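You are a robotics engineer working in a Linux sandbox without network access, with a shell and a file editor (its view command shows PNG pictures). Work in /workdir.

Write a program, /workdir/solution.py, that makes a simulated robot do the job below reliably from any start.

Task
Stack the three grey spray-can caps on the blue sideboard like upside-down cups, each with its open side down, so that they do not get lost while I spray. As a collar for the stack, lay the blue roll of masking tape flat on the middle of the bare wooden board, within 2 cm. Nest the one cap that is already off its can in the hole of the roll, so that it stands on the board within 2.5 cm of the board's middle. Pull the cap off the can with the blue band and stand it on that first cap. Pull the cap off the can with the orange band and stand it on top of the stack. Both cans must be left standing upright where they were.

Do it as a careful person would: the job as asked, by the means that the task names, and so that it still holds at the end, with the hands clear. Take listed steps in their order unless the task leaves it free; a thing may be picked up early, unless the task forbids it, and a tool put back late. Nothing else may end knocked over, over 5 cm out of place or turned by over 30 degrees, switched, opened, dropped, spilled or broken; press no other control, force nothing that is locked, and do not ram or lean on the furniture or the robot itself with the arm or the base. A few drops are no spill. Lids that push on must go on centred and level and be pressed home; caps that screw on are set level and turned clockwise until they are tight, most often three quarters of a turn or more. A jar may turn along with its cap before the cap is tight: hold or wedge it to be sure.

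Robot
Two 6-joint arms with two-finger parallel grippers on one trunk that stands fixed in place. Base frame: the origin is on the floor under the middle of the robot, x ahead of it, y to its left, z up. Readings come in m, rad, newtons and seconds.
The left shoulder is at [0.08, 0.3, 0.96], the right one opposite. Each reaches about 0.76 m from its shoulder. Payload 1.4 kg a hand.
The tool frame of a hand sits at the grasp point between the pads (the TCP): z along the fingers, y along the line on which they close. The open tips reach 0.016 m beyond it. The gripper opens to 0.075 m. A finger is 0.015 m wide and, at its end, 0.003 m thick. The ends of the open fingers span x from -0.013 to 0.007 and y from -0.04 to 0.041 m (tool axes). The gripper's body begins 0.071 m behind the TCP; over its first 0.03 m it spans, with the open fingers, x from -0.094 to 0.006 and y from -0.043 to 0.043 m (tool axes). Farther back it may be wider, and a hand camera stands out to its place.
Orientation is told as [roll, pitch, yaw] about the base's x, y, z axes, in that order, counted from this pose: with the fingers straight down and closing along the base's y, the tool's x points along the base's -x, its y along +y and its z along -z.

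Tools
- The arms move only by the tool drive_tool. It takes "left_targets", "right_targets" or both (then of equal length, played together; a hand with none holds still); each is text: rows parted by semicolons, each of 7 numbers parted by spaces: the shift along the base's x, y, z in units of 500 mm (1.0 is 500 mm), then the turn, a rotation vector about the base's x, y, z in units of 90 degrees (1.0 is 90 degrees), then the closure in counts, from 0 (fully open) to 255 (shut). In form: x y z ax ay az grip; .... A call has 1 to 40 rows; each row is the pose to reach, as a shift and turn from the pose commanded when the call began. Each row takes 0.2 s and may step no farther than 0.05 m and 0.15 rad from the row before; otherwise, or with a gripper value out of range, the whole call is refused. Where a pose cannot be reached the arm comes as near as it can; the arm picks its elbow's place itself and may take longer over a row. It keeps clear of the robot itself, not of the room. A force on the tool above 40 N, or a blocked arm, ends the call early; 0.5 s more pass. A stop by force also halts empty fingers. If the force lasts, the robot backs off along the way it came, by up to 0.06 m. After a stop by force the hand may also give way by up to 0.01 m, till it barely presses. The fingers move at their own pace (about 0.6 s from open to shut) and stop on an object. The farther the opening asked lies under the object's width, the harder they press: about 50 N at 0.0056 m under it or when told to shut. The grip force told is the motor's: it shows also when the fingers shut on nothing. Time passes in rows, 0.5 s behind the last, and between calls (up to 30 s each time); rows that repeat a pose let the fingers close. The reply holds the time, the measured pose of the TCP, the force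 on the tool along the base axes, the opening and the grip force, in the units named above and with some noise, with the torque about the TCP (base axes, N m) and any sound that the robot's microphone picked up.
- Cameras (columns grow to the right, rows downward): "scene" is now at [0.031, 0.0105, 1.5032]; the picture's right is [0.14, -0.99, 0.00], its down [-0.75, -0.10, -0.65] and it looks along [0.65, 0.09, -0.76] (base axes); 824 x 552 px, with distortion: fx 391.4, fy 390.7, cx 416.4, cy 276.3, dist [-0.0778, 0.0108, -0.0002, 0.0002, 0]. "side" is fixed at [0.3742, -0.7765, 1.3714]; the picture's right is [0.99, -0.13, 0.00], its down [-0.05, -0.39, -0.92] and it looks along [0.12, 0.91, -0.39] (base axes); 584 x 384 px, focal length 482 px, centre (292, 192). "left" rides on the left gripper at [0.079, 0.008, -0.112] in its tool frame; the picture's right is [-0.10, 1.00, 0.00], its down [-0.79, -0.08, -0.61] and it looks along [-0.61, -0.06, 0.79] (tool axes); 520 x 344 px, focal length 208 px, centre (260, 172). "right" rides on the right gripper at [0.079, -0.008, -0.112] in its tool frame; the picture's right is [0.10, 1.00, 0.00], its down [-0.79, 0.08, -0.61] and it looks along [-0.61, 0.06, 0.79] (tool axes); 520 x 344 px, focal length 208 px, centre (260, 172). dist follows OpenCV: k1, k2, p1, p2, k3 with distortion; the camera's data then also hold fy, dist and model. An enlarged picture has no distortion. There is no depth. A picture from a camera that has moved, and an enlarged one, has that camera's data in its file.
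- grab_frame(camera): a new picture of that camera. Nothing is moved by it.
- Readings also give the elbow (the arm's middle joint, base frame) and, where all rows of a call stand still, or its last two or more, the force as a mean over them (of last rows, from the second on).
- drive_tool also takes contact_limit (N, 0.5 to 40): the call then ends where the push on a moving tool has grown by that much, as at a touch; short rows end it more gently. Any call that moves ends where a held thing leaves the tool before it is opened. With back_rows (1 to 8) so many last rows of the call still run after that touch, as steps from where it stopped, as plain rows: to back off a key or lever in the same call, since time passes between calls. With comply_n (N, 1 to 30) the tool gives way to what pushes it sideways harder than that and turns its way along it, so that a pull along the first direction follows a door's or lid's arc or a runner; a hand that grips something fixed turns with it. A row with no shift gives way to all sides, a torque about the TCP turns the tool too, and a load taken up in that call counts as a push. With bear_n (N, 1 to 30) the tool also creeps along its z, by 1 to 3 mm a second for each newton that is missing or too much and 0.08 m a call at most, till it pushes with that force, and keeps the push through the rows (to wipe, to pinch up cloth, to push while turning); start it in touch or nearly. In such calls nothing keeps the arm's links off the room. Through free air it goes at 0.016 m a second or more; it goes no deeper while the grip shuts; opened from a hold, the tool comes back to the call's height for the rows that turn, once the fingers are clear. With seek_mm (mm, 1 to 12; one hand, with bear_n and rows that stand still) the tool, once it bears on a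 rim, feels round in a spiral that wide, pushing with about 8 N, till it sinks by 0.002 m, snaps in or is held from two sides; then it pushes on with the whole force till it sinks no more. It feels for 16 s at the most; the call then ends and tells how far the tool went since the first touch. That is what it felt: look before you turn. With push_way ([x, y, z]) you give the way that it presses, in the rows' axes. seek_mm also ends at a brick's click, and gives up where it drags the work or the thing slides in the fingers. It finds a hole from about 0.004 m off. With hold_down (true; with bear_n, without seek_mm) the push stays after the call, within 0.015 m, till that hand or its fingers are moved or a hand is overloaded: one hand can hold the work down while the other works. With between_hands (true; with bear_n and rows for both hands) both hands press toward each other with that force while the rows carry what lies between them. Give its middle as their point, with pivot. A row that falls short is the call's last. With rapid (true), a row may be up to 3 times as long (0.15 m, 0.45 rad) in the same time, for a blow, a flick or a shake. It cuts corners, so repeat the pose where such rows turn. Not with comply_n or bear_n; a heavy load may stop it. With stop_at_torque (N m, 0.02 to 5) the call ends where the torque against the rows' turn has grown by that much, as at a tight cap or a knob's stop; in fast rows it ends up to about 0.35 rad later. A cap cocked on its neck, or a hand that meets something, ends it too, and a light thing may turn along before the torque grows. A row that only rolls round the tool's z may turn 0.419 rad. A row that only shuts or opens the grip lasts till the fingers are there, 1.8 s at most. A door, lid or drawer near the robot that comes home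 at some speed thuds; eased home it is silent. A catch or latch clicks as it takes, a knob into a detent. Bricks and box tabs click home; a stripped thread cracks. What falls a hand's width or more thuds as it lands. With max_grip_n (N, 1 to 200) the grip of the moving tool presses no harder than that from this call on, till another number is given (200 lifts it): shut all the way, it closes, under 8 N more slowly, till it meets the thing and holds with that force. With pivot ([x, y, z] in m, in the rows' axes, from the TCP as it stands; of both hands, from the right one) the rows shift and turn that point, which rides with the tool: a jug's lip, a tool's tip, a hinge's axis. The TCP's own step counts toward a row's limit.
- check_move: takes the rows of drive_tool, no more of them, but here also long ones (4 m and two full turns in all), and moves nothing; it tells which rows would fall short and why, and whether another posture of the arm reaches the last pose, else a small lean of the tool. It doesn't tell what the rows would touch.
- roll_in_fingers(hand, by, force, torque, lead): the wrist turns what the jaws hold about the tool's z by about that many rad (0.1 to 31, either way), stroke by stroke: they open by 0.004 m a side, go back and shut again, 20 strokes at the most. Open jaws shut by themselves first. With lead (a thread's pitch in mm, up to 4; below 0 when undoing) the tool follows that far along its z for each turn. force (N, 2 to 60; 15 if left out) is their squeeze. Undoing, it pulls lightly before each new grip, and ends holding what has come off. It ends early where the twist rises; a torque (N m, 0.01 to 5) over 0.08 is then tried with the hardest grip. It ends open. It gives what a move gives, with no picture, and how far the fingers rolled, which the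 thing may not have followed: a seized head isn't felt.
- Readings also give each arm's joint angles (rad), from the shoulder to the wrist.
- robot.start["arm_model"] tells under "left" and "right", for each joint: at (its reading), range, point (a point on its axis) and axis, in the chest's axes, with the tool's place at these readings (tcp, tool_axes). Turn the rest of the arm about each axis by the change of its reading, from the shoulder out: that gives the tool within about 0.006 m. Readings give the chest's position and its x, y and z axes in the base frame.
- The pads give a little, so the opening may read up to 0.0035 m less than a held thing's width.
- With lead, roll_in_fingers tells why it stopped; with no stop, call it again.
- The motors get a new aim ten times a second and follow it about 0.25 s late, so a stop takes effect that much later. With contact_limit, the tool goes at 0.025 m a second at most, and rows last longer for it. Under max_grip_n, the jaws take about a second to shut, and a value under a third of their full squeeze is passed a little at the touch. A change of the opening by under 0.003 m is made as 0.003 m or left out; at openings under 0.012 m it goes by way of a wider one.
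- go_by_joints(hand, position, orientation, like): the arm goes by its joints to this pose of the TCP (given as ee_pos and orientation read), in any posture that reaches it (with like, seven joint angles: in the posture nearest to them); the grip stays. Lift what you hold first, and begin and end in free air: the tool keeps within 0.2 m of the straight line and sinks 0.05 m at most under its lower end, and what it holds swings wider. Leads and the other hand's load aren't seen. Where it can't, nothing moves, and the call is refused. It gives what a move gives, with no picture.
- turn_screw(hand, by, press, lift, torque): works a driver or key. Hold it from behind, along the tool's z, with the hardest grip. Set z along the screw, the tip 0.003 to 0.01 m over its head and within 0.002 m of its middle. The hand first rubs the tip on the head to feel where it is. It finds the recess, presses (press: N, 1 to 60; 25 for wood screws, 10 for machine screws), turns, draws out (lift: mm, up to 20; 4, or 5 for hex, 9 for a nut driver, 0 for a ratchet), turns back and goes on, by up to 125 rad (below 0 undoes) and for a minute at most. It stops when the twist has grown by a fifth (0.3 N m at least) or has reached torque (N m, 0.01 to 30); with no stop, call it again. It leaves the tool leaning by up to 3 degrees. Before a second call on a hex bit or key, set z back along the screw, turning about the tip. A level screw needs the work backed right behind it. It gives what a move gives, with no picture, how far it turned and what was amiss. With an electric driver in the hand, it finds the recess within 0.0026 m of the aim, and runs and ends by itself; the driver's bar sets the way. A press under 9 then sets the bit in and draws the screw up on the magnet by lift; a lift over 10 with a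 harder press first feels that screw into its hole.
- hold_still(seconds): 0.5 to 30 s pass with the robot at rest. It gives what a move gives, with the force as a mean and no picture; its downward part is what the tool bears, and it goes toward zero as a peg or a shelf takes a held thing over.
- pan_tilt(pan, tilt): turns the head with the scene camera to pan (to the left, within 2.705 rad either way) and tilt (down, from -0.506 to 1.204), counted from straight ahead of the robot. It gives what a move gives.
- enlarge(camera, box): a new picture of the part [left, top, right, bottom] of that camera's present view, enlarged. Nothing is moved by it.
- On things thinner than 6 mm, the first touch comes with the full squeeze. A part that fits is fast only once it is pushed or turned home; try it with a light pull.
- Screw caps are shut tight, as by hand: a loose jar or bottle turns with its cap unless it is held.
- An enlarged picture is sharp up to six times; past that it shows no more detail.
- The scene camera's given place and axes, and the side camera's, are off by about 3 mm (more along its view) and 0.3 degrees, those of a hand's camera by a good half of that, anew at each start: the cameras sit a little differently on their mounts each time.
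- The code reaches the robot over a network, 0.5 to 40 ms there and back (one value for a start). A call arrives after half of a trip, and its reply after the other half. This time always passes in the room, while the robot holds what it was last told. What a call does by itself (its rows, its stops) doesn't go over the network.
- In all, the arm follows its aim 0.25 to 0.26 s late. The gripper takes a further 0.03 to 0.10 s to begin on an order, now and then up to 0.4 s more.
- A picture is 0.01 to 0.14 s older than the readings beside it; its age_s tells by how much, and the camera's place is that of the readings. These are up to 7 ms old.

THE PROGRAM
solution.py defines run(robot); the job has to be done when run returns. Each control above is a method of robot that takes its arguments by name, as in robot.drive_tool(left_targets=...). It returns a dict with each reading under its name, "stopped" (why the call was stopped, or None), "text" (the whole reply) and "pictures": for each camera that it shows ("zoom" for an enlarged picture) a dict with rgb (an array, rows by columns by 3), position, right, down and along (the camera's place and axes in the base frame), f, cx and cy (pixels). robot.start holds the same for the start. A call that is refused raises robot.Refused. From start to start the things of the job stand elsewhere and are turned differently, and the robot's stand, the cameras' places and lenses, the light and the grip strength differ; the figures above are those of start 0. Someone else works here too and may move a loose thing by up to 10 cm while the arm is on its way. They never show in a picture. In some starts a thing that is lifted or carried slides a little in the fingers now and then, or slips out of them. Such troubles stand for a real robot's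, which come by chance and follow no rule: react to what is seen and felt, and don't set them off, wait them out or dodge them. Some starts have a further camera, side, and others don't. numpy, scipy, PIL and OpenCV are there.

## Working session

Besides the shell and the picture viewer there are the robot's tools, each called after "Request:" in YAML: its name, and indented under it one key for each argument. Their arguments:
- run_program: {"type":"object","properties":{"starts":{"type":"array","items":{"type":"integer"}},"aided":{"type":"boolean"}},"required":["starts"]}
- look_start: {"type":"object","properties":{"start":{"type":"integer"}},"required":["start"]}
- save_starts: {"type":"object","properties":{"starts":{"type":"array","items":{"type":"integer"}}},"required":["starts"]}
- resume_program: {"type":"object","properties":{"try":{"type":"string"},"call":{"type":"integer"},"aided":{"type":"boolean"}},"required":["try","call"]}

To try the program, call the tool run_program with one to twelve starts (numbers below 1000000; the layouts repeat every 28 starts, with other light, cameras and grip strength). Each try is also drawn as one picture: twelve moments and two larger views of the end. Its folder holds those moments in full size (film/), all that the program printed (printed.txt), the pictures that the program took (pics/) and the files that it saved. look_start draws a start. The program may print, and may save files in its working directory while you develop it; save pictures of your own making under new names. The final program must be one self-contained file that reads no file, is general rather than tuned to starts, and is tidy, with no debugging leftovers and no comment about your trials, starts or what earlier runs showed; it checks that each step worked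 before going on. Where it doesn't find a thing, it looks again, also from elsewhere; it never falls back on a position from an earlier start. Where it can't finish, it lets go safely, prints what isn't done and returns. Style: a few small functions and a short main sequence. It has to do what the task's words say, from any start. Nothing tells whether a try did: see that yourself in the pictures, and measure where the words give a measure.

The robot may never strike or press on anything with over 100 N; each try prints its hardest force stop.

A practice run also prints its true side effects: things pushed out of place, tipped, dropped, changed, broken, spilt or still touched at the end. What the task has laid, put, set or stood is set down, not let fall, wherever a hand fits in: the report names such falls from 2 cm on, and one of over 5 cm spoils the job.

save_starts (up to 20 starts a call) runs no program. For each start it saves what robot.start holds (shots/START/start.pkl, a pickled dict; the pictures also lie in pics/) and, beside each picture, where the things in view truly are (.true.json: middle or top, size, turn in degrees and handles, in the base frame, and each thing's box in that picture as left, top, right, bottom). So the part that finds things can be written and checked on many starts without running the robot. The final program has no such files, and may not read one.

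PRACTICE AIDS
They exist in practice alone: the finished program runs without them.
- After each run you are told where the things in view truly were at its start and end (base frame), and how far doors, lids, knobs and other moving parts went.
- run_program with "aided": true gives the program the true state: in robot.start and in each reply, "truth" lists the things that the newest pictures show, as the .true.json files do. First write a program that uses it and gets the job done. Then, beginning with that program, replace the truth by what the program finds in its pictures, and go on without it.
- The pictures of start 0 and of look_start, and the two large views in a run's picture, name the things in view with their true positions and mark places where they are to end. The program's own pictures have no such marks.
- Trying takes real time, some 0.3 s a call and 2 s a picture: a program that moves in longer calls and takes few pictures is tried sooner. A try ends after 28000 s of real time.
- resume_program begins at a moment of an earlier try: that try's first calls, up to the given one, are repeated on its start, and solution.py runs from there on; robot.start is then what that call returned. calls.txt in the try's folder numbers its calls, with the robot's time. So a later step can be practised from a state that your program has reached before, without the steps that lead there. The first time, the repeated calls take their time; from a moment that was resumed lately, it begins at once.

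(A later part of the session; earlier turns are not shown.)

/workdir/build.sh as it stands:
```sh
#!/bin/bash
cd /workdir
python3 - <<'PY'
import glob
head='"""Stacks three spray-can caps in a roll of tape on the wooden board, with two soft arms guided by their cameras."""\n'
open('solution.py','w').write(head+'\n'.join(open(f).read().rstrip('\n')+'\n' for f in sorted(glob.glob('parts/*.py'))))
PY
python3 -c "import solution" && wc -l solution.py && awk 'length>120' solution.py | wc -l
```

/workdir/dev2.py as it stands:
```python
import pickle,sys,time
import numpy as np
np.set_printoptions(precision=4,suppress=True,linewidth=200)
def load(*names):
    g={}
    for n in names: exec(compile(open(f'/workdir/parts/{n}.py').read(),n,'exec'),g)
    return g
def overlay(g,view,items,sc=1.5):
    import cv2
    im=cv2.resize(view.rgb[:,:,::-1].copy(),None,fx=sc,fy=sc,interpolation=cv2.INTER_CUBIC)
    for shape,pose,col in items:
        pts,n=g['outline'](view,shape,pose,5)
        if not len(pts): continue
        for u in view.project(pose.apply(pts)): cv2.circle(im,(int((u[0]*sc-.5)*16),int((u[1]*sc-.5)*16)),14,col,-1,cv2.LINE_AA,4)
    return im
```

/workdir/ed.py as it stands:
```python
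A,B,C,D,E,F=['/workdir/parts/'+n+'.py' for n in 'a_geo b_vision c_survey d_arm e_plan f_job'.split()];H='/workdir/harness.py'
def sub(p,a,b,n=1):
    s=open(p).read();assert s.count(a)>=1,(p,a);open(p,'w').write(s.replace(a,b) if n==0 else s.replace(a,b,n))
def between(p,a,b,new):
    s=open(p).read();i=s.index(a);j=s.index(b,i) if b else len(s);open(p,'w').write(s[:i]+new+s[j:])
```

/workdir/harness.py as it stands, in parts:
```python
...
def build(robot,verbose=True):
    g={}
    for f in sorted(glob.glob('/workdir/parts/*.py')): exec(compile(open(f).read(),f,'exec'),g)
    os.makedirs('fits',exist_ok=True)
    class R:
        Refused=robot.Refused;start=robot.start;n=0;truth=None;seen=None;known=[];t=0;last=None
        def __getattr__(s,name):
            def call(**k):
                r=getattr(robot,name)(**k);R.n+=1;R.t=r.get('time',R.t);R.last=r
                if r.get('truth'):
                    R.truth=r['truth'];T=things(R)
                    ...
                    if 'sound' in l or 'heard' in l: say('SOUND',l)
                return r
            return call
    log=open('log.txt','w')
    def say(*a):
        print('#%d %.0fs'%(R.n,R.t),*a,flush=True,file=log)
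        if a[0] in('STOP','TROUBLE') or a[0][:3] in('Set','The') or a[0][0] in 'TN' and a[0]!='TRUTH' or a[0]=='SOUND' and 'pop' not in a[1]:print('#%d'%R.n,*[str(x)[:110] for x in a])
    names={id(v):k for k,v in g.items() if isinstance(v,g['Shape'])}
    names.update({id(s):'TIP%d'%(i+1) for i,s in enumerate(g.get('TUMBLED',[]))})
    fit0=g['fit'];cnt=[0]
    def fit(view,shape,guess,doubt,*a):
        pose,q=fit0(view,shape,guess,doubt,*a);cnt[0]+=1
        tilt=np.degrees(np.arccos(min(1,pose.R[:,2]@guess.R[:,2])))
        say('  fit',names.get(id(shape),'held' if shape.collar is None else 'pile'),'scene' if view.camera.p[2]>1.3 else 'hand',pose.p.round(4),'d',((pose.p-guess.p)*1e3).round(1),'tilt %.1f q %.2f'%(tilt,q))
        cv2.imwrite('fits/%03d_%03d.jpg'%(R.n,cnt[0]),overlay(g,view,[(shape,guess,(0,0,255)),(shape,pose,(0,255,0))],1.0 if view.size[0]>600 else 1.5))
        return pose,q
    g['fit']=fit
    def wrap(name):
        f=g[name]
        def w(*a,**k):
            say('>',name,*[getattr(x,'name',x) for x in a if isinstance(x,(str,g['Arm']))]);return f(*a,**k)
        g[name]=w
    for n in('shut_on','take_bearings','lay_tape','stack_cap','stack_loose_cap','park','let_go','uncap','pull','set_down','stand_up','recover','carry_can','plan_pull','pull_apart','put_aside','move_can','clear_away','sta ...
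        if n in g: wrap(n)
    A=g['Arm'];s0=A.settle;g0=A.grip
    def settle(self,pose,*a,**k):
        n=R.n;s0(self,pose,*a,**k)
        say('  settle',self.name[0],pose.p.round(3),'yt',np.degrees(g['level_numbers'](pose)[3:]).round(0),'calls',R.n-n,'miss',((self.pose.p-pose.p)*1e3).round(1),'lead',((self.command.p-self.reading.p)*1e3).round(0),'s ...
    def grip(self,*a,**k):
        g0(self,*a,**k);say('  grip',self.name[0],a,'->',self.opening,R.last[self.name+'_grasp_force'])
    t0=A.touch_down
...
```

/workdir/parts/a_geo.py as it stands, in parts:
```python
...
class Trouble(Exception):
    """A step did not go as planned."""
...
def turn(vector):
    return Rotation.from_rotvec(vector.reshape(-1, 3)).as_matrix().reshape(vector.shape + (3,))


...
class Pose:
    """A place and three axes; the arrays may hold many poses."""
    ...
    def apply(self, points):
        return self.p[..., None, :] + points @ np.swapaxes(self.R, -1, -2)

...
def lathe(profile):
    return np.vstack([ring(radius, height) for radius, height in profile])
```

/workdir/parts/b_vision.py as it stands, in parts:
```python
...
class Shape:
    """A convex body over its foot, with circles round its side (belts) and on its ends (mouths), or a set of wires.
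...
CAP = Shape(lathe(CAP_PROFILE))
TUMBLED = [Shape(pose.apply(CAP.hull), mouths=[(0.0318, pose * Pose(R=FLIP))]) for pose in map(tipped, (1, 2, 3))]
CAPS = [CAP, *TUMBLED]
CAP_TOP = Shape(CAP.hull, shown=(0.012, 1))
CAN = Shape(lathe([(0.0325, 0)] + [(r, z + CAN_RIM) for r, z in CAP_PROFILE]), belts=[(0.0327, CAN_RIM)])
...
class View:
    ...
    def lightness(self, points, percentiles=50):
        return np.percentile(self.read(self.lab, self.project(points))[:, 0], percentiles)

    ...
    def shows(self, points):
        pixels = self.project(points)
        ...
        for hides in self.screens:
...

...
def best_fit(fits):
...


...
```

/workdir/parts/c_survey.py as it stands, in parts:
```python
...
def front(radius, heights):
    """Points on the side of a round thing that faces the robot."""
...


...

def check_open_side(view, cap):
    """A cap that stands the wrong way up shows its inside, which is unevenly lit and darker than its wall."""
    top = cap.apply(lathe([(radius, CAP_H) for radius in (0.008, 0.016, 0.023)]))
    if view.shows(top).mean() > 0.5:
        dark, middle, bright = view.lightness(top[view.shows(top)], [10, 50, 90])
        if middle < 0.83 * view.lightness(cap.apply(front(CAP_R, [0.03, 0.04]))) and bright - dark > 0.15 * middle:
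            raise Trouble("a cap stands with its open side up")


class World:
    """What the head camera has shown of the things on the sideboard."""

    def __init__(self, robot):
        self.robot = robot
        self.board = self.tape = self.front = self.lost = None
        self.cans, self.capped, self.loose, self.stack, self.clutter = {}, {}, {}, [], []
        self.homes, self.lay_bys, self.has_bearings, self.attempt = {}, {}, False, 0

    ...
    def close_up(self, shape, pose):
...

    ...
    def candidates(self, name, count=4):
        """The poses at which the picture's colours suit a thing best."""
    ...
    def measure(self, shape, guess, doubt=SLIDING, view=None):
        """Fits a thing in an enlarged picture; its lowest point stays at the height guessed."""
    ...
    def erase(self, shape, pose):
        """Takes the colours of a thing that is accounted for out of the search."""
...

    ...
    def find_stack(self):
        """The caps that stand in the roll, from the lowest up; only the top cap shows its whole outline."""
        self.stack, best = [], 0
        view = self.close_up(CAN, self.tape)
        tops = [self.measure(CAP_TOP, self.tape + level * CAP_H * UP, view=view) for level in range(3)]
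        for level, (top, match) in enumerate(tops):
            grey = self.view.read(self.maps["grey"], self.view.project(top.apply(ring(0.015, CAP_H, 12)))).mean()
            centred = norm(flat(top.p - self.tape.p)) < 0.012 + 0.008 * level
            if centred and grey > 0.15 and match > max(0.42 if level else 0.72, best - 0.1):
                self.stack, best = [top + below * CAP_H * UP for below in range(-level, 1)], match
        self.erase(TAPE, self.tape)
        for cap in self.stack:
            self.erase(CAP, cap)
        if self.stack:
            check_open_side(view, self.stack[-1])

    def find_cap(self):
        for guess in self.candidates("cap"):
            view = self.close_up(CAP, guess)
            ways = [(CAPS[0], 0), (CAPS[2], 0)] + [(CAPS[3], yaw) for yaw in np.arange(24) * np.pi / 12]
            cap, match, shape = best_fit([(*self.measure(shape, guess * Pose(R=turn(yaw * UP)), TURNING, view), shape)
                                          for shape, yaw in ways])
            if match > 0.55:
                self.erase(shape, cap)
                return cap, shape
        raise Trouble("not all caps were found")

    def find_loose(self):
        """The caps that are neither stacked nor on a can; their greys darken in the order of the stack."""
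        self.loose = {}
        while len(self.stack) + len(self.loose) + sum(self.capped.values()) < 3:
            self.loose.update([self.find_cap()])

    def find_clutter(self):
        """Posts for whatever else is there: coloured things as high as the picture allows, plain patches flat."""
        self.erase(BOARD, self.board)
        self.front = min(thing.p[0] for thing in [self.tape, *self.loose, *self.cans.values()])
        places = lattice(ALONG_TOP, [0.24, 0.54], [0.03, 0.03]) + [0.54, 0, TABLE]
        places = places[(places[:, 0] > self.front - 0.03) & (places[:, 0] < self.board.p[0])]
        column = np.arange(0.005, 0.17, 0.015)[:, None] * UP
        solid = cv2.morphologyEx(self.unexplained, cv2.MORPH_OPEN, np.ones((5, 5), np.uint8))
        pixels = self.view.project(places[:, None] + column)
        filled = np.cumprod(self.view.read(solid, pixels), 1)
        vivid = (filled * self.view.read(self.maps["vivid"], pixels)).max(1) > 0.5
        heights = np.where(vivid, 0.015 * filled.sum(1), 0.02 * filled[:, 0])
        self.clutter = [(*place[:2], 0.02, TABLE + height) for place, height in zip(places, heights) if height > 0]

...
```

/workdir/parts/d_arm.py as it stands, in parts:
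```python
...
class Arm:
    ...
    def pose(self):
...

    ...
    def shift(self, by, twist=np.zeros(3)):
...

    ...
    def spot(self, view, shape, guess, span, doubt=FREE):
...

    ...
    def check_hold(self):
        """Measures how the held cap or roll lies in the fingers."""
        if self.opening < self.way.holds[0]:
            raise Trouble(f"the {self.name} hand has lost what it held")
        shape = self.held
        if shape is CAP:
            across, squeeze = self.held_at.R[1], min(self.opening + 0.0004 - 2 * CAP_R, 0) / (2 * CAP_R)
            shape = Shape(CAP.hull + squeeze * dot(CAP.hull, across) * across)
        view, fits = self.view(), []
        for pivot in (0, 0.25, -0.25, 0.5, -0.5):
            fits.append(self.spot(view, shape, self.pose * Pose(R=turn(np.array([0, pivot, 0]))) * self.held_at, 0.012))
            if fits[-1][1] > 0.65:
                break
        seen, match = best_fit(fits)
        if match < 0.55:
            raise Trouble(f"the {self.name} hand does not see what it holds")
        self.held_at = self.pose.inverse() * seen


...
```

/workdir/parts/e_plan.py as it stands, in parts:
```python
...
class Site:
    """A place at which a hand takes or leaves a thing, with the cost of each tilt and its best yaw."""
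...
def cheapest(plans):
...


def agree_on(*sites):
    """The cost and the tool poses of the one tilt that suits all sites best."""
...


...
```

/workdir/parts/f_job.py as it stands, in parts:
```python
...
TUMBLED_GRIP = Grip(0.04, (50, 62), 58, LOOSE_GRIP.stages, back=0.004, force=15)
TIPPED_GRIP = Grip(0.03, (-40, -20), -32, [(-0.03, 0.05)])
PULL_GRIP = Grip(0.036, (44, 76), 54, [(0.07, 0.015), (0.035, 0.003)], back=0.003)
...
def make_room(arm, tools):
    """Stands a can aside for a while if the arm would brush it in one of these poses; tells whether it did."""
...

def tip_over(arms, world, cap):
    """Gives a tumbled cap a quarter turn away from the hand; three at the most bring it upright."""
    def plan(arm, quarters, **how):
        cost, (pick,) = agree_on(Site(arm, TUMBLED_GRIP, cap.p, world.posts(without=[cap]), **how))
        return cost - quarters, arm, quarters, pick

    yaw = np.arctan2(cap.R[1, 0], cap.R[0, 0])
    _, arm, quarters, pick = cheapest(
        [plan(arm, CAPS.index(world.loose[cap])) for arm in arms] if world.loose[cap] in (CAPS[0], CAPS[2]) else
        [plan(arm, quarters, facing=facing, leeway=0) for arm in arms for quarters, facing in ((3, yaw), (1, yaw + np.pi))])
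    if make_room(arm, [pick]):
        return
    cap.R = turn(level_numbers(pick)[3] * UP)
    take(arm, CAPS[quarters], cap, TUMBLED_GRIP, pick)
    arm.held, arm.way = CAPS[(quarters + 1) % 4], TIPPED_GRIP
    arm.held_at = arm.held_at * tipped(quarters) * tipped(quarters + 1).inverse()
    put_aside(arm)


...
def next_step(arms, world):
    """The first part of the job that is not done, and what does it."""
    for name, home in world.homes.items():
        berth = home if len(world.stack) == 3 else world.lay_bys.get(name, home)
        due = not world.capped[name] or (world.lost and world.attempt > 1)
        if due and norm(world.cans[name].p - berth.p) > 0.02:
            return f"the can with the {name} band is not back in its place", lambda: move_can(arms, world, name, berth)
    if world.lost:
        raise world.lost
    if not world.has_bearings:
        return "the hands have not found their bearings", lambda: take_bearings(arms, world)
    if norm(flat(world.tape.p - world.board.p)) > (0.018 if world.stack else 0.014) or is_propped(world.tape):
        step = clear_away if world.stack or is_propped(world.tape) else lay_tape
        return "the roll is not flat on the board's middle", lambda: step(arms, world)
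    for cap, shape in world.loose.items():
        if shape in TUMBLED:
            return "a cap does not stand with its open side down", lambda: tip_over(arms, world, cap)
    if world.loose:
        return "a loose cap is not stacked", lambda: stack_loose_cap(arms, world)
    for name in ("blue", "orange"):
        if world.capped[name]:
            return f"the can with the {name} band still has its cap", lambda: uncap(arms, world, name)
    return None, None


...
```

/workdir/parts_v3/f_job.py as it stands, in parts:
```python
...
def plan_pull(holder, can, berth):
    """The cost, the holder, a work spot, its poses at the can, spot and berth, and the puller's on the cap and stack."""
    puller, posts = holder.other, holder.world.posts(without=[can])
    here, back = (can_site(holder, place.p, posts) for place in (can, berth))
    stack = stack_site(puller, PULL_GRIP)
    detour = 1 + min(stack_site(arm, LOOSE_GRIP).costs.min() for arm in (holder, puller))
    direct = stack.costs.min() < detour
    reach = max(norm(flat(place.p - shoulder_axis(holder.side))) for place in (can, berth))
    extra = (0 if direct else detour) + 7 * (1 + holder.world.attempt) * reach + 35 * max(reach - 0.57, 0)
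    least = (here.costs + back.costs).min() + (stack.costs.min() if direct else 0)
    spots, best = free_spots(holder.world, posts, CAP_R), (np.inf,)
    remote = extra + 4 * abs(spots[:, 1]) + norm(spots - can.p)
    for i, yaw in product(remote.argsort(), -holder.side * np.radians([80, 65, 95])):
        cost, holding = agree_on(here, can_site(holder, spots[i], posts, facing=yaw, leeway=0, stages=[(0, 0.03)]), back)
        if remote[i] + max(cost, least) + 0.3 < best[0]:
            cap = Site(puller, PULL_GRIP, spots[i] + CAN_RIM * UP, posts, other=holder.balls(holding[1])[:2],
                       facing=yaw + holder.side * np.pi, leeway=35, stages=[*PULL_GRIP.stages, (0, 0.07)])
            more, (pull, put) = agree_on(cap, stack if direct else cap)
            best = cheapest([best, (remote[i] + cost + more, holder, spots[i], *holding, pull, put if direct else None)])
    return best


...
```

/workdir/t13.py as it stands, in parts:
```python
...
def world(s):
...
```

```bash
cd /workdir && python3 - <<'E'
from ed import *
between(C,'def check_open_side(view, cap):','class World:','''def is_upturned(view, cap):
    """A cap that stands the wrong way up shows its inside, which is unevenly lit and darker than its wall."""
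    top = cap.apply(lathe([(radius, CAP_H) for radius in (0.008, 0.016, 0.023)]))
    if view.shows(top).mean() < 0.5:
        return False
    dark, middle, bright = view.lightness(top[view.shows(top)], [10, 50, 90])
    return middle < 0.9 * view.lightness(cap.apply(front(CAP_R, [0.03, 0.04]))) and bright - dark > 0.15 * middle


''')
sub(C,'''        if self.stack:
            check_open_side(view, self.stack[-1])
''','''        self.loose = {self.stack.pop(): UPTURNED} if self.stack and is_upturned(view, self.stack[-1]) else {}
''')
between(C,'    def find_cap(self):','    def find_clutter','''    def find_cap(self):
        """A loose cap's pose and shape: it stands either way up or, after a fall, lies on its side."""
        for guess in self.candidates("cap"):
            view = self.close_up(CAP, guess)
            cap, match = self.measure(CAP, guess, view=view)
            fits = [(cap, match, UPTURNED if is_upturned(view, cap) else CAP)]
            for yaw in np.arange(0, 2 * np.pi, np.pi / 12) if match < 0.85 else []:
                cap, match = self.measure(LYING, guess * Pose(R=turn(yaw * UP)), TURNING, view)
                fits.append((cap, match - 0.15, LYING))
            cap, match, shape = best_fit(fits)
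            if match > 0.55:
                self.erase(shape, cap)
                return cap, shape
        raise Trouble("not all caps were found")

    def find_loose(self):
        """The caps that are neither stacked nor on a can."""
        while len(self.stack) + len(self.loose) + sum(self.capped.values()) < 3:
            self.loose.update([self.find_cap()])

''')
sub(B,'''TUMBLED = [Shape(pose.apply(CAP.hull), mouths=[(0.0318, pose * Pose(R=FLIP))]) for pose in map(tipped, (1, 2, 3))]
CAPS = [CAP, *TUMBLED]
''','''CAPS = [CAP] + [Shape(pose.apply(CAP.hull), mouths=[(0.0318, pose * Pose(R=FLIP))]) for pose in map(tipped, (1, 2, 3))]
UPTURNED, LYING = CAPS[2:]
''')
between(D,'        shape = self.held\n','        seen, match = best_fit(fits)','''        shape, doubt = self.held, STEADY if self.held in CAPS[1:] else FREE
        if shape in CAPS:
            across, squeeze = self.held_at.R[1], min(self.opening + 0.0004 - 2 * CAP_R, 0) / (2 * CAP_R)
            shape = Shape(shape.hull + squeeze * dot(shape.hull, across) * across)
        view, fits = self.view(), []
        for pivot in (0, 0.25, -0.25, 0.5, -0.5):
            guess = self.pose * Pose(R=turn(np.array([0, pivot, 0]))) * self.held_at
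            fits.append(self.spot(view, shape, guess, 0.012, doubt))
            if fits[-1][1] > 0.65:
                break
''')
between(F,'def tip_over(arms, world, cap):','    if make_room(arm, [pick]):','''def tip_over(arms, world, cap):
    """Gives a tumbled cap a quarter turn away from the hand; three at the most bring it upright."""
    def plan(arm, quarters, facing=None, leeway=60):
        cost, (pick,) = agree_on(Site(arm, TUMBLED_GRIP, cap.p, posts, facing=facing, leeway=leeway))
        return cost - quarters, arm, quarters, pick

    posts, yaw = world.posts(without=[cap]), np.arctan2(cap.R[1, 0], cap.R[0, 0])
    ways = [(3, yaw, 0), (1, yaw + np.pi, 0)] if world.loose[cap] is LYING else [(2,)]
    _, arm, quarters, pick = cheapest(plan(arm, *way) for arm in arms for way in ways)
''')
sub(F,"        if shape in TUMBLED:\n","        if shape is not CAP:\n")
sub(H,"enumerate(g.get('TUMBLED',[]))","enumerate(g['CAPS'][1:])")
E
cat > stub_slip.py <<'E'
"""dev only: the whole job, with caps let fall on purpose"""
import sys; sys.path.insert(0,'/workdir')
import harness, numpy as np, time, os
def run(robot):
    g,robot=harness.build(robot);g['LOG'][0]=0
    say=g['say'];rng=np.random.default_rng(int(time.time()*1000)%2**31+os.getpid());left=[3]
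    def drop(arm,why):
        left[0]-=1;say('Thrown',why,arm.name,arm.pose.p.round(3))
        w=arm.width;arm.grip(0.075);arm.grip(w,arm.way.force)
    pull0=g['pull_apart']
    def pull_apart(holder,puller):
        pull0(holder,puller)
        if left[0]>0 and rng.random()<0.6:
            puller.shift(np.r_[rng.normal(size=2)*0.012,0.02]);drop(puller,'at the can')
    g['pull_apart']=pull_apart
    f0=g['Arm'].follow
    def follow(self,poses,step=0.03):
        if self.held is g['CAP'] and self.way is not g['TIPPED_GRIP'] and left[0]>0 and len(poses)>4 and rng.random()<0.3:
            f0(self,poses[:rng.integers(2,len(poses))],step);drop(self,'on the way')
            raise g['Trouble']('the held thing left the tool')
        f0(self,poses,step)
    g['Arm'].follow=follow
    t0=g['tip_over']
    def tip_over(arms,world,cap):
        say('Tip',g['CAPS'].index(world.loose[cap]),cap.p.round(3),round(float(np.degrees(np.arctan2(cap.R[1,0],cap.R[0,0])))));t0(arms,world,cap)
    g['tip_over']=tip_over
    g['run'](robot)
E
./build.sh; cp stub_slip.py solution.py
```

```text
1496 solution.py
0
```

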